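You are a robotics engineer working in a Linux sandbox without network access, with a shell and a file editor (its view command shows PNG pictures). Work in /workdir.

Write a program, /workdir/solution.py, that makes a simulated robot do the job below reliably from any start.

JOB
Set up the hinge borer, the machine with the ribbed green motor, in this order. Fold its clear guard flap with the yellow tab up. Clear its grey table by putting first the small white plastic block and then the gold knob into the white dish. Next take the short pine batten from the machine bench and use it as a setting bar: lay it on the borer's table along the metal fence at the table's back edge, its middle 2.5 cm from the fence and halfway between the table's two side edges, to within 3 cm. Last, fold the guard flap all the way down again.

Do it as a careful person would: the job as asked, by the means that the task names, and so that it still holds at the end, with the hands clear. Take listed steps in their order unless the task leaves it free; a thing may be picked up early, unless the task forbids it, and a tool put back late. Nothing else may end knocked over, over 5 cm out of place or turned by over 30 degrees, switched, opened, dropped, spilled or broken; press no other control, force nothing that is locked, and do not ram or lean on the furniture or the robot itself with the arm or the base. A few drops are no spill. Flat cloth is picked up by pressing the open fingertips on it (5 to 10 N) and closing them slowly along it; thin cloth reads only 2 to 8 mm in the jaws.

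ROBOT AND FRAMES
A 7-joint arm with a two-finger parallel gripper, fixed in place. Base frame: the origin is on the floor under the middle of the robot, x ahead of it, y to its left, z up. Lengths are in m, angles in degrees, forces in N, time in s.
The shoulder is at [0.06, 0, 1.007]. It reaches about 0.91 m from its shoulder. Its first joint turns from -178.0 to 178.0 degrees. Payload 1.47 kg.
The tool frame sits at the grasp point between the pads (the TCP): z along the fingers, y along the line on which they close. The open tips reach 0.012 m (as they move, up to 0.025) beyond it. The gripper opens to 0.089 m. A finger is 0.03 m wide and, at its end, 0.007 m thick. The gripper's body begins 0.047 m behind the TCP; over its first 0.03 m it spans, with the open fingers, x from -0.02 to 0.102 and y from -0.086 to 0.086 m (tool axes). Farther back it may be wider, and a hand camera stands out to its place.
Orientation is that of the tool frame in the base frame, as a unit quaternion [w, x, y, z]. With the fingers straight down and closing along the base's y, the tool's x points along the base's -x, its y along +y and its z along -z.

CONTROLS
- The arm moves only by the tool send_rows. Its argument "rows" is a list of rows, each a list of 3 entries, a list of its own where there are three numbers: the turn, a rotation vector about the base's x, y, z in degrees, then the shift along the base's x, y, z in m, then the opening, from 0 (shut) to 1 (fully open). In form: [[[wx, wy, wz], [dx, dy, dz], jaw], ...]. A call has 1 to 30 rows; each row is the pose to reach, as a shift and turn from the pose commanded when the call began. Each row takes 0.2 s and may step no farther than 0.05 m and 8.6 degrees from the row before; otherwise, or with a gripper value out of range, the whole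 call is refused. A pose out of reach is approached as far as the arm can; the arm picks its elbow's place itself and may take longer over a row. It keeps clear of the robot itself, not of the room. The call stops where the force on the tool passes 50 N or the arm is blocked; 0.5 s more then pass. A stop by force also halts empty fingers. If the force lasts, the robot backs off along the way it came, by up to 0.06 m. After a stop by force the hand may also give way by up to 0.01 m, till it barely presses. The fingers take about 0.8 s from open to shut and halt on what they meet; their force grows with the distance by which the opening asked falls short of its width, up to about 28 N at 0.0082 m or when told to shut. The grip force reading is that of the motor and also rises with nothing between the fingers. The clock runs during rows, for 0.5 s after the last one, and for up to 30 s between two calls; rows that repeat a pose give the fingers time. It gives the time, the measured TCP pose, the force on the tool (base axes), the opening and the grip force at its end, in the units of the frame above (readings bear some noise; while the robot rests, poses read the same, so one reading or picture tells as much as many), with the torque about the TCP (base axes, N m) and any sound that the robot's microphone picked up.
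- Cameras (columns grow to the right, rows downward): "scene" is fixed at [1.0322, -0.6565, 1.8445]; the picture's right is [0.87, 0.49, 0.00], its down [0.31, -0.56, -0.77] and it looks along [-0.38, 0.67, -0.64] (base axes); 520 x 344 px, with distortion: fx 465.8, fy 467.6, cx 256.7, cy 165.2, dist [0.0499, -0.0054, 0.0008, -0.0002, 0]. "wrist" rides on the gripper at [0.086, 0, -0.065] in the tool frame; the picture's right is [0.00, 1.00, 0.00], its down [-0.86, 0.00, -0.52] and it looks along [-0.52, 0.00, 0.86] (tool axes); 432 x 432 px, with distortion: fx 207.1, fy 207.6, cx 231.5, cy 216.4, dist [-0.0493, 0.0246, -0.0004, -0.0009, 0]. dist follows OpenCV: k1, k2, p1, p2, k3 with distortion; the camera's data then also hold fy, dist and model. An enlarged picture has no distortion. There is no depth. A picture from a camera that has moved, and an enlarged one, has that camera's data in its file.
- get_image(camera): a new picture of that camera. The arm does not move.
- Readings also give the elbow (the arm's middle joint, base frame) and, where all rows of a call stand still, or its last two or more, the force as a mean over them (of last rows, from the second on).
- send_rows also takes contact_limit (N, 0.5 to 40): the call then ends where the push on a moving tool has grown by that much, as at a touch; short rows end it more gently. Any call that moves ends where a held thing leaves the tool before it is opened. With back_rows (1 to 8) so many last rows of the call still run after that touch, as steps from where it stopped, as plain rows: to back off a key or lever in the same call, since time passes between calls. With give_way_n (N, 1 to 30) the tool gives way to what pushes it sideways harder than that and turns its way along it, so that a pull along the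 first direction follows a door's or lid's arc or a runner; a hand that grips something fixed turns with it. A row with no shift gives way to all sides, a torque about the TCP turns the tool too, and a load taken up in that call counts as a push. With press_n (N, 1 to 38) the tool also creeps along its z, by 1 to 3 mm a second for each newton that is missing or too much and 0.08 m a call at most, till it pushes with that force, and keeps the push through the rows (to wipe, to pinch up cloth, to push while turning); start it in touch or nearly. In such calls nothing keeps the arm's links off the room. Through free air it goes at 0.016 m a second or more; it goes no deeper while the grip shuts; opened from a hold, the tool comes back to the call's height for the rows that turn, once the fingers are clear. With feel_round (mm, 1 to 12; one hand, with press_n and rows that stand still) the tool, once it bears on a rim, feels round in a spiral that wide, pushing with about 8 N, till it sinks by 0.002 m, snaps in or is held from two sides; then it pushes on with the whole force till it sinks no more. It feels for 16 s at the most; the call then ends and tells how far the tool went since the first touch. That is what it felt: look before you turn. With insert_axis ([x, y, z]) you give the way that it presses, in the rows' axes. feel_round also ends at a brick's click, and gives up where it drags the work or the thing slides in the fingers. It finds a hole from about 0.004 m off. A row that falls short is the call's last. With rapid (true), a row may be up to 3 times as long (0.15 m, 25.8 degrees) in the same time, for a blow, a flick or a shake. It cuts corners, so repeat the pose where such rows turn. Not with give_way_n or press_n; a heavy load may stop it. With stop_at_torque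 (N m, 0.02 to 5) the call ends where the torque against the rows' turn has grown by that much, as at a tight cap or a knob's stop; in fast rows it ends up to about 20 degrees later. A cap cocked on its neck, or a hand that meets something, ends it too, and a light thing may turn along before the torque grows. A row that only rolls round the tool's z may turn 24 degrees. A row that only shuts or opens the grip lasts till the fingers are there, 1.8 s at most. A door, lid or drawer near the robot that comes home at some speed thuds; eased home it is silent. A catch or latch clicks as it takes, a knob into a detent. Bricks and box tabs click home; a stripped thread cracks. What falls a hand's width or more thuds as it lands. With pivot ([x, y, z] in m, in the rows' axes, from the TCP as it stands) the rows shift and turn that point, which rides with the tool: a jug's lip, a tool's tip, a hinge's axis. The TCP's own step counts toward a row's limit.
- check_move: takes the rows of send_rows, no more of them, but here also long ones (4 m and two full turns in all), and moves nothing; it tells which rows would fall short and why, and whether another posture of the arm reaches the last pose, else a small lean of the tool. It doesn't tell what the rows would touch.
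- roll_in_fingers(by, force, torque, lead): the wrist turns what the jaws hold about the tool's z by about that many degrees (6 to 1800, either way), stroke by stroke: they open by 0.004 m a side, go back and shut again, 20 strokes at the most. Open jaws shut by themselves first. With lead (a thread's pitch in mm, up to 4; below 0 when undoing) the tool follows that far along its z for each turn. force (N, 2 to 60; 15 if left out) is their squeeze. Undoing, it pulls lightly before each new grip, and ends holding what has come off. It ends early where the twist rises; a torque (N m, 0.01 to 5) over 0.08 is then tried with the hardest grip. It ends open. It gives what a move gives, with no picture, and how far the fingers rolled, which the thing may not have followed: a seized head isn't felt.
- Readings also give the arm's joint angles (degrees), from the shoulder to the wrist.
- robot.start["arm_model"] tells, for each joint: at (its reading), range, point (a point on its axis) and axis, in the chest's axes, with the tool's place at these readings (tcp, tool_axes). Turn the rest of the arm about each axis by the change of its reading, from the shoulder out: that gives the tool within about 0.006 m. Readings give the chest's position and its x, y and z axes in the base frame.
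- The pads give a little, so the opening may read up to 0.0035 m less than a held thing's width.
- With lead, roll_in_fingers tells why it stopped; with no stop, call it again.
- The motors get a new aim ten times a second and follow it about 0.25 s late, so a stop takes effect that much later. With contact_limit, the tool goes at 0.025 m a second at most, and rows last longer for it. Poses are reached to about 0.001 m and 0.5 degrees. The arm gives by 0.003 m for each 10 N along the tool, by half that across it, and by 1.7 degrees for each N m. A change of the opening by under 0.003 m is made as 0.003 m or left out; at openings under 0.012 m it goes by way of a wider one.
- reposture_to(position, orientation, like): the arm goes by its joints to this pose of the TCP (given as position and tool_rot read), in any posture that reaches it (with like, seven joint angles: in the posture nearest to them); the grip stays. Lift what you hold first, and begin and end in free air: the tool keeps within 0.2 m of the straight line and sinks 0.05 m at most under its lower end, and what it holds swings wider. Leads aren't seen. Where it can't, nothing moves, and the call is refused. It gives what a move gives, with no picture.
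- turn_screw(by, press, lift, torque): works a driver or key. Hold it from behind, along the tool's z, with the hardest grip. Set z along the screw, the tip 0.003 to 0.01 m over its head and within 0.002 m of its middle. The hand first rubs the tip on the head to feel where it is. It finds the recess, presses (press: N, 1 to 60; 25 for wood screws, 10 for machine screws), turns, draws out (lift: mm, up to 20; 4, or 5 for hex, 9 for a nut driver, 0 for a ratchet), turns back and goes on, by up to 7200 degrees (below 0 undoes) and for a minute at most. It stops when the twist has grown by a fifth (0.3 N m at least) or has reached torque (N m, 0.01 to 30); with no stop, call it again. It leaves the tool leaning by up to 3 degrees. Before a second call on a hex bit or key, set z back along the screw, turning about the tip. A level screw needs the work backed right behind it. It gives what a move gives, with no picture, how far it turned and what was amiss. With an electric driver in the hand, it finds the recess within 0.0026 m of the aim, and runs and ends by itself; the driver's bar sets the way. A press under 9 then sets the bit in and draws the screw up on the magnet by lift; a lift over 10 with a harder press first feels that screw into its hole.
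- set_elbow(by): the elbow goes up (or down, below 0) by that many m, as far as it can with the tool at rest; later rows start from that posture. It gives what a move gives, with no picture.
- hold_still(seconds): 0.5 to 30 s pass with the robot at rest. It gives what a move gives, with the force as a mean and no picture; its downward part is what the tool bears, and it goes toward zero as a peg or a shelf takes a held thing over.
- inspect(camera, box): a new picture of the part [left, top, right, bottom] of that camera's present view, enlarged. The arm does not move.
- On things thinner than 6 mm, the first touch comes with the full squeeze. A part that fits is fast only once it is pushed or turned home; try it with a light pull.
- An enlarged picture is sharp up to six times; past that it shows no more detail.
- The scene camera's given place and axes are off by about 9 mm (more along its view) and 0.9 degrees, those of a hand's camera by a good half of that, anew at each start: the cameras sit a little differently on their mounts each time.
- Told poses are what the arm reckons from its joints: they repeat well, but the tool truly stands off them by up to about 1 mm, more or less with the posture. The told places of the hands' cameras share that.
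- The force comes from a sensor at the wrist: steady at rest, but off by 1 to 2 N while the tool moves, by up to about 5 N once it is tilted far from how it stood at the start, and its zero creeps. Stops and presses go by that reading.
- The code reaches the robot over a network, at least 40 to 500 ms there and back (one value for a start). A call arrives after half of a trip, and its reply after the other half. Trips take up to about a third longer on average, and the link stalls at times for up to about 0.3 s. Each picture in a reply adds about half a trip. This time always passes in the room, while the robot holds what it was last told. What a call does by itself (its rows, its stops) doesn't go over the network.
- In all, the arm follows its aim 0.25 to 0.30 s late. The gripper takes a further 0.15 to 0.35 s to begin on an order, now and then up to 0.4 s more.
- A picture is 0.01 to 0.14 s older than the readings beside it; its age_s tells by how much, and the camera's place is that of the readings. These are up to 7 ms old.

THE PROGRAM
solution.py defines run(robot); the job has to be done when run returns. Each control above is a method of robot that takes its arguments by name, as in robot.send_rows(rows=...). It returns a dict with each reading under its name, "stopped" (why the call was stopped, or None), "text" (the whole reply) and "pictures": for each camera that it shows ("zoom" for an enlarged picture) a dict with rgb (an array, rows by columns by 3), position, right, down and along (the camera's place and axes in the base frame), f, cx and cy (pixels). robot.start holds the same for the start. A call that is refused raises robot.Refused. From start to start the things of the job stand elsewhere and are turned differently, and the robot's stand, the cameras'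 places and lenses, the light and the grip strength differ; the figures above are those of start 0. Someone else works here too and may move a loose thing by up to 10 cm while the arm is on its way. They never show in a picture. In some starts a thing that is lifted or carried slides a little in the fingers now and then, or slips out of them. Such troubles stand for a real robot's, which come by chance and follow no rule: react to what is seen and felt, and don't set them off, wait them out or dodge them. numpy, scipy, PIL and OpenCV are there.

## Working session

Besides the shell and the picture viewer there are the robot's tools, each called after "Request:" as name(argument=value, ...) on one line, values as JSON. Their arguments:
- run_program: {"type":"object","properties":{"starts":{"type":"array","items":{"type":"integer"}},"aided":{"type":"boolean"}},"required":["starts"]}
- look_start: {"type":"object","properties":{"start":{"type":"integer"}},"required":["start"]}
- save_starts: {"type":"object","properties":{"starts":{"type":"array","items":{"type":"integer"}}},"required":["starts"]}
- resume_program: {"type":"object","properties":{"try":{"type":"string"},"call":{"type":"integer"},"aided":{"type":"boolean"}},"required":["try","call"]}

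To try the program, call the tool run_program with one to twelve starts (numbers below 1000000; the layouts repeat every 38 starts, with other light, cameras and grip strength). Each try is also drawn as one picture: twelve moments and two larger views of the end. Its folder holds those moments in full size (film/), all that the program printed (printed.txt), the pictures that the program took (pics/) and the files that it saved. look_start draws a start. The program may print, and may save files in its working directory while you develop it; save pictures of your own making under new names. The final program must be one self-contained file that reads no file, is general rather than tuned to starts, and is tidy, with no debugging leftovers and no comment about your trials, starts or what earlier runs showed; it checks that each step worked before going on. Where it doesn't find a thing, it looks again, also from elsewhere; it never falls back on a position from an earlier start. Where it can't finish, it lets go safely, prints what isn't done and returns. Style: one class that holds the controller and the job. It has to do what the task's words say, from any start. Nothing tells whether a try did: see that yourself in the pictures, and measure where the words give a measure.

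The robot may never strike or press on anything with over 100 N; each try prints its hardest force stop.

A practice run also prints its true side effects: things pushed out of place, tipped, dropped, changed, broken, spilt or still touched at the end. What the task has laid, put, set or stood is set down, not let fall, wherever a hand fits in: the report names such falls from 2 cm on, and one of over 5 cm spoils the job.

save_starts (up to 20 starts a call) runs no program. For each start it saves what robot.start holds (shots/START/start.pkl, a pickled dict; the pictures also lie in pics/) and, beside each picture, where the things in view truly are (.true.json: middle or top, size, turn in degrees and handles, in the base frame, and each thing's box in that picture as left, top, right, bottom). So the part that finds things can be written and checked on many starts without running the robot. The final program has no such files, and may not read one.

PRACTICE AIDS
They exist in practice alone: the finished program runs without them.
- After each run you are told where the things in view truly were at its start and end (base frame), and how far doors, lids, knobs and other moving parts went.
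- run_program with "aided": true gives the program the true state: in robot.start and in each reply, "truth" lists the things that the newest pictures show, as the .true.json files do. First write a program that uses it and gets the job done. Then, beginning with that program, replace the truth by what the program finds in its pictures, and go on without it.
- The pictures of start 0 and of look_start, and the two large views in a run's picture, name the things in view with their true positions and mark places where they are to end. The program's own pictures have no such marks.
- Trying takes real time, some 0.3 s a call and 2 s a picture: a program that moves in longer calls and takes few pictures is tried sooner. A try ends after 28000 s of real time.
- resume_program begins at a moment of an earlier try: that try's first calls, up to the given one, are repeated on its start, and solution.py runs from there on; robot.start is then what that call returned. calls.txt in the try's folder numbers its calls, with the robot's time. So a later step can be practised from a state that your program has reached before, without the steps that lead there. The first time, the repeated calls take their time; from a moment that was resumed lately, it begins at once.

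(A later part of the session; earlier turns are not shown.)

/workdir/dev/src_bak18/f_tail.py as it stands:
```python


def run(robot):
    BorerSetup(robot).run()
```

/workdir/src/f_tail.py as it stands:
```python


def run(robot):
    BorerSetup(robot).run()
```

```bash
cd /workdir && cat dev/mk.sh && sh dev/mk.sh final && wc solution.py && sed -n 1,420p solution.py
```

```text
# usage: mk.sh [final]
cd /workdir
body() { cat src/a_head.py; echo; echo; cat src/b_see.py; echo; echo; cat src/c_motion.py; echo; cat src/d_view.py; echo; cat src/e_job.py; }
if [ "$1" = final ]; then (body; cat src/f_tail.py) > solution.py; else (body; cat dev/dbg.py dev/log.py $1) > solution.py; fi
python3 -m py_compile solution.py && wc -l solution.py
1666 solution.py
 1666 11143 92735 solution.py
"""Set up the hinge borer: guard up, clear the table, lay the setting bar, guard down.

All planning is done in the borer's frame: x points from the operator to the fence, y runs
along the fence to the left, z is the height over the floor, and the spindle stands at y = 0.
Where that frame lies, and where the loose things are, is found in the pictures.
"""
from itertools import compress, product
from types import SimpleNamespace

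import cv2
import numpy as np
from scipy.optimize import least_squares
from scipy.spatial import ConvexHull
from scipy.spatial.transform import Rotation

# ---- The workshop, as boxes (x0, x1, y0, y1, z0, z1) in the borer's frame ----
BENCH_Z, TABLE_Z, FENCE_X = 0.88, 0.94, 0.100
FIXTURES = {
    "bench": (-0.258, 0.47, -2.0, 0.423, 0.70, BENCH_Z),
    "table": (-0.177, FENCE_X, -0.29, 0.29, 0.925, TABLE_Z),
    "foot": (-0.165, 0.36, -0.28, 0.28, 0.88, 0.925),
    "fence": (FENCE_X, 0.128, -0.29, 0.29, TABLE_Z, 0.965),
    "stop": (0.046, FENCE_X, 0.200, 0.225, 0.942, 0.965),
    "head": (0.018, 0.20, -0.069, 0.069, 1.093, 1.18),
    "cutter": (0.0605, 0.0955, -0.0175, 0.0175, 1.018, 1.035),
    "shank": (0.072, 0.084, -0.006, 0.006, 1.035, 1.065),
    "chuck": (0.0605, 0.0955, -0.0175, 0.0175, 1.065, 1.095),
    "motor": (0.020, 0.14, -0.06, 0.06, 1.18, 1.40),
    "columns": (0.20, 0.32, -0.15, 0.15, 0.925, 1.52),
    "hood": (0.135, 0.26, 0.01, 0.17, 0.925, 1.035),
    "switch box": (0.143, 0.23, -0.277, -0.163, 0.925, 1.082),
    "switch": (0.115, 0.143, -0.22, -0.19, 0.99, 1.02),
    "feed lever": (-0.06, 0.28, -0.19, -0.12, 1.42, 1.65),
    "black case": (-0.225, -0.04, 0.29, 0.41, 0.88, 0.976),
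    "drill foot": (-0.09, 0.30, -0.75, -0.51, 0.88, 0.916),
    "drill table": (-0.057, 0.16, -0.81, -0.46, 1.028, 1.05),
    "drill fence": (0.045, 0.125, -0.81, -0.46, 1.05, 1.09),
    "drill quill": (0.0, 0.32, -0.68, -0.58, 1.05, 1.32),
    "drill guard": (-0.10, 0.02, -0.70, -0.56, 1.23, 1.29),
    "drill head": (-0.05, 0.45, -0.73, -0.54, 1.31, 1.60),
    "wall": (0.46, 0.60, -2.0, 1.0, 0.0, 2.5),
    "side wall": (-1.5, 0.60, 0.50, 0.70, 0.0, 2.5),
}
HINGE = np.array([0.012, 0.0, 1.105])       # the guard turns about y through this point
GUARD_UP = 100.0
GUARD_PARTS = {"guard": (0.010, 0.014, -0.06, 0.06, 1.047, 1.105),      # as it hangs down
               "tab": (-0.009, 0.031, -0.025, 0.025, 1.047, 1.055)}
FLAP = (0.0105, 0.0135, -0.0595, 0.0595, 1.050, 1.105)
TAB_FRONT = (-0.009, 0.011, -0.025, 0.025, 1.047, 1.055)
TAB_GRIP = np.array([-0.002, 0.0, 1.051])
SIZES = {"block": (0.020, 0.042, 0.020), "knob": (0.026, 0.026, 0.025),
         "dish": (0.110, 0.110, 0.024), "batten": (0.290, 0.034, 0.028)}
# The corners on which things stand: the block is a wedge, the others count as boxes.
BODIES = {name: np.array(list(product((-0.5, 0.5), repeat=3))) * size for name, size in SIZES.items()}
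BODIES["block"] = np.array([(x, y, z) for x, z in ((-0.01, -0.01), (0.01, -0.01), (0.01, 0.01), (0.004, 0.01), (-0.01, -0.004))
                            for y in (-0.021, 0.021)])
SMALL = ("block", "knob")
DISH_FLOOR = BENCH_Z + 0.008
TOPS = ("table", "bench")
WORK_SPAN = (-0.9, 0.35)                    # the stretch of the bench on which things are looked for
LEAST_GAP = 0.002
RELEASE = 0.012
BATTEN_GOAL = np.array([FENCE_X - 0.025, 0.0])

# ---- The robot ----
FULL_OPEN = 0.089
CAMERA_PLACE = np.array([0.086, 0.0, -0.065])
MOUNT_PLAY = np.array([0.01] * 3 + [0.005] * 3)   # how far the hand camera may be turned and shifted
SIGHT = 19.0                                # the middle of the hand camera's free view, off the fingers' line
# Spheres (link, x, y, z, radius) round the arm as it stands straight up, in the chest's axes.
ARM_SPHERES = np.array([
    (1, 0.06, 0.075, 0.0, 0.055), (1, 0.06, 0.07, 0.09, 0.055), (1, 0.06, 0.0, 0.12, 0.05),
    (1, 0.06, 0.0, 0.19, 0.05), (2, 0.1125, 0.01, 0.293, 0.055), (3, 0.1125, -0.07, 0.293, 0.052),
    (3, 0.075, -0.07, 0.345, 0.05), (3, 0.04, -0.06, 0.39, 0.05), (3, 0.035, 0.0, 0.40, 0.048),
    (3, 0.035, 0.0, 0.45, 0.045), (4, 0.035, -0.005, 0.495, 0.045), (4, 0.035, -0.055, 0.54, 0.04),
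    (4, 0.035, -0.065, 0.59, 0.04), (4, 0.035, -0.06, 0.6355, 0.045), (5, 0.035, 0.0, 0.6355, 0.047),
    (5, 0.0, 0.0, 0.635, 0.047), (5, -0.041, 0.0, 0.625, 0.047), (5, -0.015, 0.0, 0.675, 0.042),
    (5, -0.041, 0.0, 0.68, 0.04)])
# Spheres (x, y, z, radius) round the arm's column and the camera mast, in the chest's axes.
COLUMN_SPHERES = np.array([(0.06, 0.0, z, 0.068) for z in (0.0, -0.07, -0.14, -0.21)])
MAST_SPHERES = np.array([(-0.10, 0.18, z, 0.05) for z in np.arange(-0.25, 0.42, 0.05)]
                        + [(-0.08, 0.17, 0.47, 0.11)])
# The hand's rigid parts in the tool frame: centre, half size, turn about y.
HAND_PARTS = [((0.0, 0.0, -0.0585), (0.024, 0.051, 0.0115), 0), ((0.0, 0.0, -0.0925), (0.031, 0.051, 0.0225), 0),
              ((0.0, 0.0, -0.1325), (0.037, 0.047, 0.0175), 0),
              ((0.0, -0.008, -0.165), (0.037, 0.045, 0.015), 0), ((-0.044, 0.0, -0.098), (0.011, 0.018, 0.018), 0),
              ((0.091, 0.0, -0.083), (0.012, 0.012, 0.012), -31), ((0.058, 0.0, -0.106), (0.027, 0.005, 0.005), -33)]
AHEAD, LEFT, UP = np.eye(3)


def turn(axis, degrees):
    """Rotation matrix about the axis 'x', 'y' or 'z'."""
    return Rotation.from_euler(axis, degrees, degrees=True).as_matrix()


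def aim(heading, pitch, roll=0.0):
    """Tool axes: fingers `pitch` off straight down towards `heading`; camera ahead at roll 0."""
    return turn("z", heading) @ turn("y", -pitch) @ np.diag([1.0, -1.0, -1.0]) @ turn("z", roll)


def unit(vectors):
    return vectors / (np.linalg.norm(vectors, axis=-1, keepdims=True) + 1e-12)


def box(bounds):
    """Centre, axes and half size of an upright box."""
    low, high = np.array(bounds[::2]), np.array(bounds[1::2])
    return (low + high) / 2, np.eye(3), (high - low) / 2


def stack(boxes):
    return tuple(np.array(part, float) for part in zip(*boxes))


def point_gaps(points, boxes):
    """Distances from points (..., 3) to each of the stacked boxes: (..., boxes)."""
    centres, axes, halves = boxes
    local = points.reshape(-1, 3) @ axes.transpose(1, 0, 2).reshape(3, -1)
    local = local.reshape(points.shape[:-1] + centres.shape) - np.einsum("bi,bij->bj", centres, axes)
    return np.linalg.norm(np.maximum(np.abs(local) - halves, 0.0), axis=-1)


def box_gaps(a, b):
    """Widest separating gap between the boxes of two stacks, pair by pair; below 0 they overlap."""
    (centre_a, axes_a, half_a), (centre_b, axes_b, half_b) = a, b
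    r = axes_a.transpose(0, 2, 1) @ axes_b
    t = np.einsum("ki,kij->kj", centre_b - centre_a, axes_a)
    s, n1, n2 = np.abs(r), [1, 2, 0], [2, 0, 1]
    face_a = np.abs(t) - half_a - np.einsum("kij,kj->ki", s, half_b)
    face_b = np.abs(np.einsum("ki,kij->kj", t, r)) - half_b - np.einsum("ki,kij->kj", half_a, s)
    edge = (np.abs(t[:, n2, None] * r[:, n1] - t[:, n1, None] * r[:, n2])
            - half_a[:, n1, None] * s[:, n2] - half_a[:, n2, None] * s[:, n1]
            - half_b[:, None, n1] * s[:, :, n2] - half_b[:, None, n2] * s[:, :, n1])
    edge = np.where(s < 0.999, edge / np.sqrt(np.maximum(1 - r * r, 1e-3)), -1.0)
    return np.maximum(np.maximum(face_a.max(1), face_b.max(1)), edge.max((1, 2)))


def sample_path(path, step=0.01, degrees=5.0):
    """Positions and axes along straight legs through the poses of a path, both ends included."""
    places, axes = [np.asarray(path[0][0], float)[None]], [path[0][1][None]]
    for (p0, r0), (p1, r1) in zip(path, path[1:]):
        swing = Rotation.from_matrix(r1 @ r0.T).as_rotvec()
        count = np.ceil(max(np.linalg.norm(np.subtract(p1, p0)) / step, np.degrees(np.linalg.norm(swing)) / degrees, 1))
        share = np.arange(1, count + 1)[:, None] / count
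        places.append(p0 + share * np.subtract(p1, p0))
        axes.append(Rotation.from_rotvec(share * swing).as_matrix() @ r0)
    return np.concatenate(places), np.concatenate(axes)


def corners(shape):
    centre, axes, half = shape
    return centre + (np.array(list(product((-1, 1), repeat=3))) * half) @ axes.T


def moved(pose, shift):
    return pose[0] + shift, pose[1]


def depth_of(name, axes):
    """How far a thing reaches below its middle."""
    return (BODIES[name] @ -axes[2]).max()


def uprighting(direction):
    """The least rotation that makes a direction point up."""
    return Rotation.align_vectors([UP], [direction])[0].as_matrix()


def levelled(name, axes):
    """The axes of a thing after it has dropped onto its lowest face."""
    normals = ConvexHull(BODIES[name]).equations[:, :3] @ axes.T
    return uprighting(-normals[np.argmin(normals[:, 2])]) @ axes


def heading_of(axes):
    return np.degrees(np.arctan2(axes[1, 0], axes[0, 0]))


def heading_to(start, goal):
    return np.degrees(np.arctan2(goal[1] - start[1], goal[0] - start[0]))


def is_hidden(eye, points, boxes):
    """Which of the points have one of the stacked boxes between them and the eye."""
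    centres, axes, halves = boxes
    start = np.einsum("bi,bij->bj", eye - centres, axes)
    rays = ((points - eye) @ axes.transpose(1, 0, 2).reshape(3, -1)).reshape(len(points), -1, 3)
    pace = 1 / np.where(np.abs(rays) < 1e-9, 1e-9, rays)
    enter, leave = (-start * pace - halves * np.abs(pace)).max(2), (-start * pace + halves * np.abs(pace)).min(2)
    return ((enter < leave) & (enter > 0) & (enter < 1)).any(1)


def wrap(degrees, period=360):
    return (degrees + period / 2) % period - period / 2


def tightness(gap):
    """The cost of passing an obstacle by this gap."""
    return 3.0 * (1 - min(gap, 0.015) / 0.015) ** 2


def top_at(point, margin=0.0):
    """The height of the top under a point, or None within `margin` of an edge or off the bench."""
    for name in TOPS:
        x0, x1, y0, y1, _, z = FIXTURES[name]
        inside = min(point[0] - x0, point[1] - y0, y1 - point[1])
        if inside > 0 and point[0] < x1:
            return z if inside >= margin else None
    return None


def tip_reach(width):
    """How far the fingertips stand beyond the TCP at this opening."""
    return np.sqrt(0.055 ** 2 - (width / 2 - 0.008) ** 2) - 0.0295


def hand_boxes(width):
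    """The hand at this opening, as boxes in the tool frame."""
    boxes = [(centre, turn("y", angle), half) for centre, half, angle in HAND_PARTS]
    tip, y = tip_reach(width), width / 2
    knuckle = np.array([np.interp(width, (0, 0.049, 0.089), values)
                        for values in ((0.046, 0.067, 0.080), (-0.040, -0.050, -0.068))])
    link = knuckle - (y + 0.011, tip - 0.043)
    middle = knuckle - link / 2
    for side in (1, -1):
        boxes += [((0, side * (y + 0.0035), tip - 0.02), np.eye(3), (0.015, 0.0035, 0.02)),
                  ((0, side * (y + 0.010), tip - 0.022), np.eye(3), (0.009, 0.004, 0.016)),
                  ((0, side * (y + 0.010), tip - 0.046), np.eye(3), (0.015, 0.009, 0.009)),
                  ((0, side * middle[0], middle[1]), turn("x", side * np.degrees(np.arctan2(link[1], link[0]))),
                   (0.009, np.linalg.norm(link) / 2 + 0.004, 0.007))]
    return boxes




def edges_of(vertices, spacing):
    """Samples along the edges of a convex body: rows of a point and its two faces' normals."""
    hull, rows = ConvexHull(vertices), []
    for facet, (ends, others) in enumerate(zip(hull.simplices, hull.neighbors)):
        for k, other in enumerate(others):
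            one, two = hull.equations[[facet, other], :3]
            if facet < other and one @ two < 0.999:
                start, end = hull.points[np.delete(ends, k)]
                count = max(1, round(np.linalg.norm(end - start) / spacing))
                rows += [(start + (end - start) * (i + 0.5) / count, one, two) for i in range(count)]
    return np.array(rows)


def lathe(profile, sides):
    """The corners of a round body, from its (radius, height) profile."""
    return np.array([turn("z", 360 * k / sides) @ (radius, 0, height) for radius, height in profile for k in range(sides)])


def read_picture(picture):
    """A picture as a view without distortion, in the channels lightness, warmth and greenness."""
    lens = np.array([[picture["f"], 0, picture["cx"]], [0, picture.get("fy", picture["f"]), picture["cy"]], [0, 0, 1]])
    rgb = cv2.GaussianBlur(np.asarray(picture["rgb"], np.float32), (0, 0), 0.6)
    maps = cv2.initUndistortRectifyMap(lens, np.array(picture.get("dist", [0.0] * 5)), None, lens, rgb.shape[1::-1], cv2.CV_32FC1)
    rgb = cv2.remap(rgb, *maps, cv2.INTER_CUBIC, borderMode=cv2.BORDER_REPLICATE)
    image = np.log(np.maximum(rgb, 0) + 12) @ np.float32([[1 / 3, 1, -0.5], [1 / 3, 0, 1], [1 / 3, -1, -0.5]])
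    tints, white = image[::4, ::4, 1:][rgb[::4, ::4].mean(2) > 60], np.zeros(2)
    for radius in (0.25, 0.15, 0.1, 0.1):
        near = np.linalg.norm(tints - white, axis=1) < radius
        white = np.median(tints[near], axis=0) if near.any() else white
    image[..., 1:] -= white
    axes = Rotation.from_matrix(np.transpose([picture["right"], picture["down"], picture["along"]])).as_matrix()
    return SimpleNamespace(image=image, focal=lens.diagonal()[:2], middle=lens[:2, 2], size=np.array(rgb.shape[1::-1]),
                           told=(np.array(picture["position"]), axes))


def project(view, points):
    """Pixels and depths of points."""
    local = (points - view.eye) @ view.axes
    return local[..., :2] / np.maximum(local[..., 2:], 1e-3) * view.focal + view.middle, local[..., 2]


def colours_at(view, pixels):
    flat = np.resize(np.float32(pixels), (pixels.size // 2000 + 1, 1000, 2))
    found = cv2.remap(view.image, flat, None, cv2.INTER_LINEAR, borderMode=cv2.BORDER_REPLICATE)
    return found.reshape(-1, 3)[:pixels.size // 2].reshape(*pixels.shape[:-1], 3)


def depth_map(view, boxes):
    """How far each fourth pixel sees before it meets one of the boxes."""
    pixels = np.stack(np.meshgrid(*(np.arange(1.5, side, 4) for side in view.size)), -1)
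    rays = np.float32(np.dstack([(pixels - view.middle) / view.focal, np.ones(pixels.shape[:2])]) @ view.axes.T)
    depths = np.full(pixels.shape[:2], 9.0, np.float32)
    for centre, turned, half in boxes:
        pace = 1 / (np.tensordot(turned.T, rays, (1, 2)) + 1e-12)
        middle, span = ((centre - view.eye) @ turned)[:, None, None] * pace, half[:, None, None] * np.abs(pace)
        enter, leave = (middle - span).max(0), (middle + span).min(0)
        depths = np.where((enter < leave) & (enter > 0) & (enter < depths), enter, depths)
    return np.float32(depths)


def in_sight(view, pixels, depths):
    """Which projected points lie in the picture with nothing known before them."""
    cells = np.clip(pixels / 4, 0, np.array(view.depths.shape[::-1]) - 1).astype(int)
    return (((pixels > 3) & (pixels < view.size - 4)).all(-1) & (depths > 0.02)
            & (depths < view.depths[cells[..., 1], cells[..., 0]]))


def contour(view, edges, places, axes, creases):
    """A body's outline in a view, for each of its poses, as far as it is in sight.

    Gives, sample by sample: which pose and sample it is, its point, its pixel and depth,
    and the way out of the body in the picture.
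    """
    points, one, two = edges.transpose(1, 0, 2)
    eyes = np.einsum("ni,nij->nj", view.eye - places, axes)
    facing = [eyes @ normals.T > (points * normals).sum(1) for normals in (one, two)]
    pose, sample = np.nonzero(facing[0] | facing[1] if creases else facing[0] ^ facing[1])
    spots = np.einsum("kij,kj->ki", axes[pose], points[sample]) + places[pose]
    pixels, depths = project(view, spots)
    seen = in_sight(view, pixels, depths)
    pose, sample = pose[seen], sample[seen]
    outward = np.cross(np.cross(one, two)[sample], points[sample] - eyes[pose])
    outward *= np.sign((outward * (one + two)[sample]).sum(1, keepdims=True))
    outward = unit(np.einsum("kij,kj->ki", axes[pose], outward) @ view.axes[:, :2])
    return pose, sample, spots[seen], pixels[seen], depths[seen], outward


def shown_share(name, view, centre, axes):
    """How much of a thing's outline is in sight."""
    whole = SimpleNamespace(**{**vars(view), "middle": view.middle + 5000, "size": view.size + 10000, "depths": np.full((1, 1), 9.0)})
    seen, possible = (len(contour(each, OUTLINES[name], centre[None], axes[None], False)[0]) for each in (view, whole))
    return seen / max(possible, 1)


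def climb(score, start, steps, rounds):
    """The best point near a start, by ever finer grids; also gives its score."""
    grid = np.array(sorted(product((0, -1, 1, -2, 2), repeat=len(start)), key=np.linalg.norm))
    for shrink in 0.5 ** np.arange(rounds):
        trials = start + grid * steps * shrink
        scores = score(trials)
        start = trials[np.argmax(scores)]
    return start, scores.max()


def colour_fit(colours, kind):
    """From -1 to 1: how well colours suit a kind of surface."""
    low, high = np.array(TINTS[kind]).T
    return np.clip(np.minimum(colours[..., 1:] - low, high - colours[..., 1:]).min(-1) / 0.07, -1, 1)


def ring_colours(view, places, radius):
    """The colours at twelve points of a ring that faces the camera round each place."""
    pixels, depths = project(view, places)
    ring = turn("z", np.arange(0, 360, 30)[:, None])[:, :2, 0] * view.focal * radius
    return colours_at(view, pixels[:, None] + ring / np.maximum(depths, 0.05)[:, None, None])


def may_show(name, view, places):
    """A quick test of where a thing's middle could be: its tint is there, and the block has sharp edges round it."""
    colours = ring_colours(view, places, 0.007)
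    suited = in_sight(view, *project(view, places)) & ((colour_fit(colours, LOOKS[name][0]) > 0).mean(1) > 0.4)
    if name != "block":
        return suited
    return suited & (np.ptp(np.hstack([colours, ring_colours(view, places, 0.018)])[..., 0], axis=1) > 0.12)


def outline_support(name, views, places, axes, blur, stride):
    """How well the views show a thing's outline at each pose: summed support and sample count, side by side."""
    edges, (kind, contrast, faint, softness) = OUTLINES[name][::stride], LOOKS[name]
    outward = edges[:, 1] + edges[:, 2]
    sides = np.argmax(np.hstack([outward[:, :2], -outward[:, :2]]) * np.tile(np.ptp(edges[:, 0, :2], axis=0), 2) ** 2, 1)
    sums, counts = np.zeros((2, 4 * len(places)))
    for view in views:
        pose, sample, _, pixels, depths, normals = contour(view, edges, places, axes, contrast is None)
        normals *= np.maximum(1.0, max(blur, softness) * view.focal[0] / depths)[:, None]
        colours = colours_at(view, pixels[:, None] + np.array([[-3], [-1], [1], [3]]) * normals[:, None])
        jumps = colours[:, :-1] - colours[:, 1:]
        jumps = np.linalg.norm(jumps, axis=2) if contrast is None else np.maximum(jumps @ contrast, 0.0)
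        sharp = np.maximum(jumps[:, 1] - (jumps[:, 0] + jumps[:, 2]) * (0.2 if blur else 0.5), 0.0) / (jumps[:, 1] + faint)
        cells = 4 * pose + sides[sample]
        sums += np.bincount(cells, sharp * (colour_fit(colours[:, 1], kind) + 1) / 2, len(sums))
        counts += np.bincount(cells, minlength=len(sums))
    return sums.reshape(-1, 4), counts.reshape(-1, 4)


def hole_support(views, places, axes, blur):
    """From 0 to 1: how well the views show the three dark screw holes in the block's slanted face."""
    sums, counts = np.zeros((2, len(places)))
    ring = 0.006 * np.array([(0, 0, 0), LEFT, -LEFT, np.cross(SLANT, LEFT), np.cross(LEFT, SLANT)])
    points = places[:, None, None] + np.einsum("nij,hkj->nhki", axes, HOLES[:, None] + ring)
    for view in views:
        pixels, depths = project(view, points)
        seen = in_sight(view, pixels, depths).all(2) & ((unit(view.eye - places) * (axes @ SLANT)).sum(1) > 0.3)[:, None]
        lightness = colours_at(view, pixels)[..., 0]
        darker = np.maximum(np.sort(lightness[..., 1:], axis=2)[..., 1 if blur else 0] - lightness[..., 0], 0.0)
        sums += (seen * darker / (darker + 0.1)).sum(1)
        counts += seen.sum(1)
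    return sums / (counts + 1)


def patch_support(views, places):
    """From 0 to 1: how well the views show a warm patch of the knob's size, with nothing as warm round it."""
    sums, counts = np.zeros((2, len(places)))
    for view in views:
        inside, around = (np.sort(ring_colours(view, places, radius)[..., 1], axis=1) for radius in (0.006, 0.025))
        seen = in_sight(view, *project(view, places))
        sums += seen * np.clip((inside[:, -5] - around[:, -2]) / 0.5, 0, 1)
        counts += seen
    return sums / np.maximum(counts, 1)


def outline_fit(name, views, places, axes, blur=0.0, stride=1, unseen=0.133):
    """From 0 up: how well all four sides of a thing, the block's holes and the knob's gold show at each pose.

    A side that is out of sight counts as `unseen`. The pale block gains by each further view that has it in sight.
    """
    sums, counts = outline_support(name, views, places, axes, blur, stride)
    fit = np.exp(np.log((sums + 1.5 * unseen) / (counts + 1.5)).mean(1))
    if name == "block":
        witnesses = np.sum([in_sight(view, *project(view, places)) for view in views], axis=0)
        return fit * (1 + 1.5 * hole_support(views, places, axes, blur)) * np.interp(witnesses, (1, 4), (1.0, 1.24))
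    return fit * (1 + patch_support(views, places)) if name == "knob" else fit


# Where the hand camera surveys the bench from: (target, side, rolls).
```

```bash
cd /workdir && sed -n 420,860p solution.py
```

```text
# Where the hand camera surveys the bench from: (target, side, rolls).
OUTLOOKS = [((-0.02, -0.40, 0.89), 0, (180,)), ((-0.02, -0.05, TABLE_Z), 0, (180,)),
            ((0.0, 0.10, TABLE_Z), -20, (0,)), ((0.0, -0.15, TABLE_Z), 20, (0,))]
# Where each thing is looked for first: (middle, radius).
HAUNTS = {"dish": ((0.0, -0.25, BENCH_Z), 0.65), "batten": ((0.0, -0.25, BENCH_Z), 0.65),
          "block": ((0.0, 0.0, TABLE_Z), 0.29), "knob": ((0.0, 0.0, TABLE_Z), 0.29)}
# Points by which the borer is first told from its surroundings: (colour, weight, points).
LANDMARKS = [("grey", 1.0, list(product(np.linspace(-0.165, 0.07, 5), np.linspace(-0.275, 0.275, 8), [TABLE_Z]))),
             ("pine", 1.0, list(product([-0.245], np.linspace(-0.8, 0.4, 13), [BENCH_Z]))),
             ("pine", 1.0, list(product([-0.192], np.linspace(-0.28, 0.28, 8), [TABLE_Z]))),
             ("pine", 1.0, list(product(np.linspace(-0.15, 0.09, 5), (-0.305, 0.305), [TABLE_Z]))),
             ("pine", 1.0, list(product(np.linspace(-0.15, 0.2, 6), (-0.36, -0.42), [BENCH_Z]))),
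             ("grey", 0.7, list(product((-0.275, -0.33), np.linspace(-0.8, 0.4, 10), [BENCH_Z]))),
             ("grey", 0.7, list(product((-0.04, 0.03), (-0.55, -0.65, -0.75), [1.047]))),
             ("green", 1.5, list(product((0.05, 0.11), (-0.03, 0.03), (1.23, 1.28, 1.33))))]
# Sharp edges by which the borer's place and the hand camera's mounting are then measured.
BORER_EDGES = np.vstack([edges_of(corners(box(bounds)), spacing) for bounds, spacing in (
    (FIXTURES["table"], 0.012), (FIXTURES["fence"], 0.02), (FIXTURES["stop"], 0.01), (TAB_FRONT, 0.01))])
TABLE_EDGES = np.array([edge for edge in edges_of(corners(box(FIXTURES["table"])), 0.012) if edge[0, 0] < FENCE_X - 0.001])
OUTLINES = {
    "block": edges_of(BODIES["block"], 0.005),
    "knob": edges_of(lathe(((0.0148, -0.0095), (0.0148, -0.0065), (0.0075, 0.0125)), 32), 0.008),
    "dish": edges_of(lathe(((0.032, -0.012), (0.056, 0.0105)), 32), 0.03),
    "batten": edges_of(BODIES["batten"], 0.011),
    "guard": edges_of(corners(box(FLAP)) - HINGE, 0.004)}
HOLES = np.array([(-0.003, y, 0.003) for y in (-0.012, 0.0, 0.012)])
SLANT = unit(UP - AHEAD)
# Ranges of warmth and greenness.
TINTS = {"pine": ((0.13, 1.3), (-0.2, 0.3)), "grey": ((-0.4, 0.13), (-0.2, 0.11)), "green": ((-0.9, 0.05), (0.10, 0.9)),
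         "white": ((-0.4, 0.25), (-0.2, 0.12)), "gold": ((0.45, 4.0), (-0.05, 2.0))}
# A thing's tint, the channels in which it stands out (None: in any way), what counts as a faint edge,
# and half the width of its edges.
LOOKS = {"block": ("white", None, 0.04, 0.001), "knob": ("gold", (0, 1, 0), 0.15, 0.002),
         "dish": ("white", (0.3, -1, 0), 0.06, 0.002), "batten": ("pine", None, 0.06, 0.0012),
         "guard": ("gold", (0, 1, 0), 0.15, 0.0015)}
# The least fit that confirms a thing where it is expected, and the least that finds it elsewhere.
FITS = {"block": (0.2, 0.42), "knob": (0.16, 0.37), "dish": (0.25, 0.35), "batten": (0.17, 0.26)}
# The ways in which a thing can lie: its axes, the headings to try, and the weight of a fit in that way.
RESTS = {"block": [(np.eye(3), range(0, 360, 15), 1.0), (turn("y", -135), range(0, 180, 15), 0.8),
                   (turn("x", 90), range(0, 360, 20), 0.8)],
         "knob": [(np.eye(3), [0], 1.0), (turn("y", 180), [0], 0.7), (turn("y", 90), range(0, 360, 20), 0.7)],
         "dish": [(np.eye(3), [0], 1.0)],
         "batten": [(np.eye(3), range(0, 180, 3), 1.0), (turn("x", 90), range(0, 180, 3), 0.8)]}


class BorerSetup:
    """The controller and the job."""

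    def __init__(self, robot):
        self.robot = robot
        self.reading = robot.start
        self.random = np.random.default_rng(0)
        self.origin, self.axes = np.zeros(3), np.eye(3)     # the borer's frame in the base frame
        self.width = FULL_OPEN                              # the opening last asked for
        self.guard = 0.0                                    # the guard's angle
        self.things = {}                                    # name: (centre, axes) as last seen
        self.last_seen = {}                                 # name: where to look for it first
        self.misses = dict.fromkeys(SIZES, 0)               # name: looks that failed since it last moved
        self.held = None                                    # (name, centre, axes) in the tool frame
        self.mount = np.zeros(6)                            # the hand camera's mounting error
        self.margin = 0.0                                   # how far the borer's frame may be off
        self.setbacks = 0                                   # plans that failed since the last grip or push
        self.shunned = []                                   # postures that the arm did not take up
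        self.read_arm_model()

    # ---------------------------------------------------------------- the arm's kinematics

    def read_arm_model(self):
        """Turn the told arm back to its zero posture."""
        model = self.robot.start["arm_model"]
        self.chest = np.array(self.robot.start["chest position"])
        self.limits = np.array(model["range"])
        rotation, shift = np.eye(3), np.zeros(3)
        self.joints = []
        for angle, point, axis in zip(model["at"], model["point"], model["axis"]):
            point, axis = rotation @ point + shift, unit(rotation @ axis)
            self.joints.append((point, axis, np.cross(np.eye(3), axis)))
            back = Rotation.from_rotvec(-angle * axis, degrees=True).as_matrix()
            rotation, shift = back @ rotation, back @ (shift - point) + point
        self.zero_tool = (rotation @ model["tcp"] + shift,
                          Rotation.from_matrix(rotation @ np.transpose(model["tool_axes"])).as_matrix())

    def chain(self, postures):
        """Link frames, TCP poses and Jacobians of a batch of postures, in the borer's frame."""
        angles = np.radians(postures)[:, :, None, None]
        rotation = np.broadcast_to(self.axes.T, (len(postures), 3, 3))
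        shift = np.broadcast_to((self.chest - self.origin) @ self.axes, (len(postures), 3))
        links, pivots, spins = [], [], []
        for k, (point, axis, skew) in enumerate(self.joints):
            pivots.append(rotation @ point + shift)
            spins.append(rotation @ axis)
            rotation = rotation @ (np.eye(3) + np.sin(angles[:, k]) * skew + (1 - np.cos(angles[:, k])) * (skew @ skew))
            shift = pivots[-1] - rotation @ point
            links.append((rotation, shift))
        places = rotation @ self.zero_tool[0] + shift
        spins = np.stack(spins, 1)
        jacobians = np.concatenate([np.cross(spins, places[:, None] - np.stack(pivots, 1)), spins], 2)
        return links, places, rotation @ self.zero_tool[1], jacobians.transpose(0, 2, 1)

    def reach(self, postures, place, axes, rounds):
        """Move each posture to a tool pose by the least joint motion; also give the miss."""
        for done in range(rounds + 1):
            _, places, tools, jacobians = self.chain(postures)
            error = np.hstack([place - places, Rotation.from_matrix(axes @ tools.transpose(0, 2, 1)).as_rotvec()])
            if done == rounds:
                return postures, np.linalg.norm(error * (1, 1, 1, 0.2, 0.2, 0.2), axis=1)
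            square = jacobians @ jacobians.transpose(0, 2, 1) + 2e-5 * np.eye(6)
            step = np.einsum("nij,ni->nj", jacobians, np.linalg.solve(square, error[..., None])[..., 0])
            step *= np.minimum(1.0, 0.5 / (np.abs(step).max(1, keepdims=True) + 1e-9))
            postures = postures + np.degrees(step)

    def follow(self, postures, path):
        """The postures that rows along a path lead to, and how much room the arm has on the way.

        The room is below 0 where the arm cannot go that way.
        """
        trail, alive = [], np.arange(len(postures))
        postures, room = postures.copy(), np.full(len(postures), 1.0)
        for place, axes in zip(*sample_path(path, 0.025, 8.0)):
            if len(alive):
                moved, miss = self.reach(postures[alive], place, axes, 2)
                sound = (miss < 0.001) & (np.abs(moved - postures[alive]).max(1) < min(25 + 12 * self.setbacks, 65))
                room[alive] = np.minimum(room[alive], np.where(sound, self.arm_room(moved), -1.0))
                postures[alive] = moved
                alive = alive[room[alive] > 0]
            trail.append(postures.copy())
        return np.array(trail), room

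    def plan_posture(self, path):
        """The best posture to begin a path in, with its cost; None if no posture gets through."""
        place, axes = path[0]
        bearing = heading_to(self.chest, self.origin + self.axes @ place)
        seeds = self.random.uniform((-80, -60, -100, 50, -170, -40, -170), (80, 50, 100, 150, 170, 140, 170), (90, 7))
        seeds[:, 0] += bearing
        seeds[:15] = self.posture + self.random.normal(0, 15, (15, 7))
        seeds[0] = self.posture
        postures, miss = self.reach(seeds, place, axes, 22)
        postures = wrap(postures[(miss < 0.001) & (np.abs(wrap(postures[:, 0] - bearing)) < 100)])
        if not len(postures):
            return None
        trail, room = self.follow(postures, path)
        cost = (2.0 * (1 - np.minimum(room, 0.03) / 0.03) ** 2 + np.abs(postures - self.posture).sum(1) / 450
                + 0.3 * (np.abs(postures[:, 1]) < 6) + np.abs(trail[:, :, 2]).max(0) / 300
                + np.abs(np.diff(trail, axis=0)).sum((0, 2)) / 1000
                + sum(1.5 * (np.abs(postures - other).max(1) < 35) for other in self.shunned))
        best = np.argmin(np.where(room > 0, cost, np.inf))
        return (postures[best], cost[best]) if room[best] > 0 else None

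    # ---------------------------------------------------------------- clearances

    def obstacles(self, without=()):
        """Everything known to stand about, as named boxes."""
        boxes = {name: box(bounds + self.margin * np.array((-1, 1, -1, 1, 0, 0))) for name, bounds in FIXTURES.items()}
        swing = turn("y", self.guard)
        for name, bounds in GUARD_PARTS.items():
            centre, _, half = box(bounds)
            boxes[name] = (HINGE + swing @ (centre - HINGE), swing, half + self.margin)
        for name, (centre, axes) in self.things.items():
            if name == "dish":
                for k in range(12):
                    spoke = turn("z", 30 * k)
                    boxes[f"dish {k}"] = (centre + spoke @ (0.044, 0, 0.002), spoke @ turn("y", -40), (0.016, 0.014, 0.002))
            else:
                boxes[name] = (centre, axes, np.array(SIZES[name]) * ((0.43, 0.43, 0.5) if name == "knob" else 0.5))
        return {name: shape for name, shape in boxes.items() if name.rstrip("0123456789 ") not in without}

    def hand_room(self, places, axes, width, load=None, close=(), without=()):
        """The least gap (0.03 at most) that the hand and its load keep, pose by pose.

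        The hand is meant to come near the obstacles in `close`: gaps to them count tenfold.
        """
        parts = hand_boxes(width)
        if load:
            parts.append((load[1], load[2], np.array(SIZES[load[0]]) / 2))
            without = (*without, load[0])
        named = self.obstacles(without)
        world, (centres, turns, halves) = stack(named.values()), stack(parts)
        weights = np.array([10.0 if name.rstrip("0123456789 ") in close else 1.0 for name in named])
        world[2][weights > 1, :2] += 0.003
        centres = places[:, None] + np.einsum("nij,pj->npi", axes, centres)
        pose, part, other = np.nonzero(point_gaps(centres, world) < np.linalg.norm(halves, axis=1)[:, None] + 0.03)
        room = np.full(len(places), 0.03)
        if len(pose):
            gaps = box_gaps((centres[pose, part], axes[pose] @ turns[part], halves[part]),
                            tuple(item[other] for item in world))
            np.minimum.at(room, pose, gaps * weights[other])
        return room

    def path_room(self, path, width, **options):
        return self.hand_room(*sample_path(path, 0.008, 4.0), width, **options).min()

    def arm_room(self, postures):
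        """How far each posture keeps from the room, from the robot itself and from its limits."""
        links, places, tools, _ = self.chain(postures)
        spheres = np.stack([links[int(s[0])][0] @ s[1:4] + links[int(s[0])][1] for s in ARM_SPHERES]
                           + [places + tools @ p for p in ((0, 0, -0.1), (0.09, 0, -0.08), (0, 0, -0.02))], 1)
        radii = np.append(ARM_SPHERES[:, 4], (0.06, 0.025, 0.06))

        def apart(group, centres, sizes):
            span = np.linalg.norm(spheres[:, group, None] - centres, axis=-1)
            return (span - radii[group, None] - sizes).min((1, 2))

        def fixed(table):
            return (self.chest + table[:, :3] - self.origin) @ self.axes, table[:, 3]

        world = stack(self.obstacles(self.things).values())
        rooms = [(point_gaps(spheres[:, 4:19], world).min(2) - radii[4:19]).min(1) - 0.012,
                 apart(slice(0, 22), *fixed(MAST_SPHERES)) - 0.015,
                 apart(slice(10, 22), *fixed(COLUMN_SPHERES)) - 0.01,
                 apart(slice(11, 22), spheres[:, None, :4], radii[:4]) - 0.005,
                 apart(slice(19, 22), spheres[:, None, 4:13], radii[4:13]) - 0.005,
                 (np.minimum(postures - self.limits[:, 0], self.limits[:, 1] - postures).min(1) - 6) * 0.0012,
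                 np.minimum(postures[:, 3] - 33, 166 - postures[:, 3]) * 0.002]
        return np.min(rooms, axis=0)

    # ---------------------------------------------------------------- moving

    @property
    def posture(self):
        return np.array(self.reading["joint angles"], float)

    @property
    def shoulder(self):
        return (self.chest + self.joints[0][0] - self.origin) @ self.axes

    @property
    def pose(self):
        w, x, y, z = self.reading["tool_rot"]
        return ((np.array(self.reading["position"]) - self.origin) @ self.axes,
                self.axes.T @ Rotation.from_quat((x, y, z, w)).as_matrix())

    def take_in(self, reading):
        """Keep the readings of a move; if the jaws have lost their load, note where it fell."""
        self.reading = reading
        if self.held and (reading["opening"] < 0.006 or reading["grasp_force"] < 3):
            name = self.let_go()
            if name not in self.contents():
                del self.things[name]

    def glide(self, path, step=0.03, **options):
        """Run rows through the poses of a path; tell whether the tool got to its end."""
        places, axes = sample_path([self.pose, *path], step, min(7.0, 2 + 250 * step))
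        for first in range(1, len(places), 30):
            place, tool = self.pose
            shifts = (places[first:first + 30] - place) @ self.axes.T
            swings = Rotation.from_matrix(axes[first:first + 30] @ tool.T).as_rotvec(degrees=True) @ self.axes.T
            jaw = min(1.0, self.width / FULL_OPEN)
            self.take_in(self.robot.send_rows(
                rows=[[swing.tolist(), shift.tolist(), jaw] for swing, shift in zip(swings, shifts)], **options))
            if self.reading["stopped"] or np.linalg.norm(self.pose[0] - places[first:first + 30][-1]) > 0.01:
                return False
        return True

    def set_jaws(self, width):
        """Open or shut the fingers where they stand; give the opening that they come to."""
        if width != self.width:
            self.width = width
            self.reading = self.robot.send_rows(rows=[[[0, 0, 0], [0, 0, 0], min(1.0, width / FULL_OPEN)]] * 3)
        return self.reading["opening"]

    @staticmethod
    def may_carry(places):
        """A load stays low and over the bench."""
        return places[:, 0].min() > FIXTURES["bench"][0] and places[:, 2].max() < 1.2

    def swing_is_free(self, start, goal, hand_need, arm_need):
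        """Whether the straight way in joint space between two postures is clear."""
        postures = np.linspace(start, goal, int(np.abs(goal - start).max() / 3) + 2)
        if self.arm_room(postures).min() < arm_need:
            return False
        _, places, axes, _ = self.chain(postures)
        if self.held and not self.may_carry(places):
            return False
        return self.path_room(list(zip(places, axes)), self.reading["opening"], load=self.held) >= hand_need

    def route_needs(self, goal):
        """The room that the hand and the arm are to keep on the way to a posture."""
        ends = np.array([self.posture, goal])
        _, places, axes, _ = self.chain(ends)
        return (min(0.022, self.hand_room(places, axes, self.reading["opening"], self.held).min() - 0.003),
                min(0.012, self.arm_room(ends).min() - 0.006))

    def find_route(self, goal, needs):
        """Postures that lead from the present one to the goal: two trees grown until they meet."""
        ends = np.array([self.posture, goal])
        route = list(ends) if self.swing_is_free(*ends, *needs) else None
        trees = [[[ends[0]]], [[ends[1]]]]
        for attempt in range(1500):
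            if route:
                break
            grown, other = trees[attempt % 2], trees[1 - attempt % 2]
            target = ends[0] + self.random.random() * (ends[1] - ends[0]) + self.random.normal(0, 20 + attempt / 20, 7)
            branch = min(grown, key=lambda way: np.linalg.norm(way[-1] - target))
            node = branch[-1] + (target - branch[-1]) * min(1.0, 30 / np.abs(target - branch[-1]).max())
            if self.swing_is_free(branch[-1], node, *needs):
                grown.append(branch + [node])
                facing = min(other, key=lambda way: np.linalg.norm(way[-1] - node))
                if self.swing_is_free(node, facing[-1], *needs):
                    route = (grown[-1] + facing[::-1])[::1 if attempt % 2 == 0 else -1]
        return route and self.straighten(self.straighten(route, needs)[::-1], needs)[::-1]

    def straighten(self, route, needs):
        """Cut the corners of a route of postures."""
        fine = np.vstack([route[:1], *(np.linspace(a, b, 5)[1:] for a, b in zip(route, route[1:]))])
        short, at = [fine[0]], 0
        while at < len(fine) - 1:
            at = next(k for k in range(len(fine) - 1, at, -1)
                      if k == at + 1 or self.swing_is_free(fine[at], fine[k], *needs))
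            short.append(fine[at])
        return short

    def step_to(self, posture):
        """One short move by the joints; tell whether it was made."""
        _, (place,), (tool,), _ = self.chain(posture[None])
        x, y, z, w = Rotation.from_matrix(self.axes @ tool).as_quat().tolist()
        try:
            self.take_in(self.robot.reposture_to(position=(self.origin + self.axes @ place).tolist(),
                                                 orientation=[w, x, y, z], like=posture.tolist()))
        except self.robot.Refused:
            return False
        return not self.reading["stopped"]

    def travel(self, goal):
        """Go to a posture in short steps along a checked route; plan anew where the arm strays too far from it."""
        for pace in (35, 30, 20, 12):
            needs = self.route_needs(goal)
            route = self.find_route(goal, needs)
            if route is None:
                return False
            steps = np.vstack([np.linspace(a, b, int(np.abs((b - a) * (1, 1, 1, 1, 1, 1, 0.5)).max() / pace) + 2)[1:]
                               for a, b in zip(route, route[1:])])
            for last, posture in zip((route[0], *steps), steps):
                stray = np.abs(self.posture - last).max()
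                on_course = stray < 8 or (stray < 25 and self.swing_is_free(self.posture, posture, *(np.array(needs) - 0.004)))
                if not on_course or not self.step_to(posture):
                    break
            else:
                return True
        return False

    def choose(self, options):
        """The cheapest option that the arm can follow, as (path, posture, extra).

        Options are (cost, make); make() gives (more cost, path, extra), or None if it is blocked.
        After a setback the costs are shaken, so that another way gets its turn.
        """
        options = [(cost + 0.3 * min(self.setbacks, 5) * self.random.random(), make) for cost, make in options]
        best, found = None, 0
        for cost, make in sorted(options, key=lambda option: option[0]):
            if found >= 6 or (best and cost + 0.4 > best[0]):
                break
            made = make()
            plan = made and self.plan_posture(made[1])
            if plan:
                found += 1
                if not best or cost + made[0] + plan[1] < best[0]:
                    best = (cost + made[0] + plan[1], made[1], plan[0], made[2])
        return best and best[1:]

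    def can_glide(self, path, need=0.008):
        """Whether rows lead from here along a path with the arm well clear."""
        return self.follow(self.posture[None], [self.pose, *path])[1][0] > need

    def go_to_start(self, path, posture):
        """Bring the tool to a path's first pose, in a posture from which it can follow the path."""
        room = self.path_room([self.pose, path[0]], self.reading["opening"], load=self.held)
        ends = self.hand_room(*stack([self.pose, path[0]]), self.reading["opening"], self.held).min()
        if room >= min(0.02, ends - 0.002) and self.can_glide(path, 0.02):
            ready = self.glide(path[:1])
        else:
            ready = self.travel(posture) and self.can_glide(path, 0.0)
        if not ready:
            self.setbacks += 1
            self.shunned.append(posture)
        return ready


    # ---------------------------------------------------------------- seeing

    def view_of(self, picture, on_hand=True):
        """Read a picture, and note where the hand and its load stand in it."""
        view = read_picture(picture)
        view.on_hand = on_hand
        shapes = hand_boxes(self.reading["opening"])
        if self.held:
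            shapes.append((*self.held[1:], np.array(SIZES[self.held[0]]) / 2))
        (place, tool), (centres, turns, halves) = self.pose, stack(shapes)
        view.hand = (self.origin + (place + centres @ tool.T) @ self.axes.T, self.axes @ tool @ turns, halves + 0.002)
        return view

    def set_camera(self, view):
        """Put a view's camera into the borer's frame."""
        (place, axes), error = view.told, self.mount * view.on_hand
        view.eye = (place + axes @ error[3:] - self.origin) @ self.axes
        view.axes = self.axes.T @ axes @ Rotation.from_rotvec(error[:3]).as_matrix()

    def settle(self, view, slack=0.003, without=()):
        """Place a view, and work out which parts of it the hand and the fixtures cover."""
        self.set_camera(view)
        centres, turns, halves = view.hand
        hand = depth_map(view, zip((centres - self.origin) @ self.axes, self.axes.T @ turns, halves)) < 5
        solids = self.obstacles((*SIZES, "bench", "columns", "drill quill", "feed lever", "wall", "side wall", *without))
        table = depth_map(view, [solids.pop("table")] if "table" in solids else []) + 0.02
        view.depths = np.minimum(cv2.erode(depth_map(view, solids.values()), np.ones((3, 3))), table) + slack
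        view.depths[cv2.dilate(np.uint8(hand), np.ones((5, 5))) > 0] = 0.0
        return view

    def snap(self):
        return self.settle(self.view_of(self.robot.get_image(camera="wrist")["pictures"]["wrist"]))

    def locate_borer(self, views):
        """Find the borer roughly, by the colours of its table, its motor and the bench; give how well they fit."""
        self.origin, self.axes = np.zeros(3), np.eye(3)
        for view in views:
            self.settle(view, without=(*FIXTURES, *GUARD_PARTS))

        def score(trials):
            turned, total = turn("z", trials[:, 2:]), np.zeros(len(trials))
            for view, (kind, weight, points) in product(views, LANDMARKS):
                local = np.array(points) + np.c_[-trials[:, :2], np.zeros(len(trials))][:, None]
                pixels, depths = project(view, local @ turned.transpose(0, 2, 1))
                total += weight * (colour_fit(colours_at(view, pixels), kind) * in_sight(view, pixels, depths)).sum(1)
            return total

        stands = np.array(list(product(np.arange(-0.95, -0.38, 0.025), np.arange(-0.7, 0.6, 0.025), range(-90, 91, 5))))
        scores = np.concatenate([score(part) for part in np.array_split(stands, 20)])
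        (x, y, heading), best = max((climb(score, stand, (0.015, 0.015, 2.0), 3) for stand in stands[np.argsort(-scores)[:10]]),
                                    key=lambda result: result[1])
        self.axes = turn("z", heading)
        self.origin = -self.axes @ (x, y, 0.0)
        return best

    def find_edges(self, view, reach, by_colour):
        """Where the borer's edges show in a view: their points, pixels and normals, and how many were looked for.

        By colour, only the step from the grey table to the pine bench is looked for.
        """
        _, _, spots, pixels, _, normals = contour(view, TABLE_EDGES if by_colour else BORER_EDGES,
                                                  np.zeros((1, 3)), np.eye(3)[None], not by_colour)
        steps = np.arange(-reach - 1, reach + 1.01, 0.25)
        lines = pixels[:, None] + steps[:, None] * normals[:, None]
```

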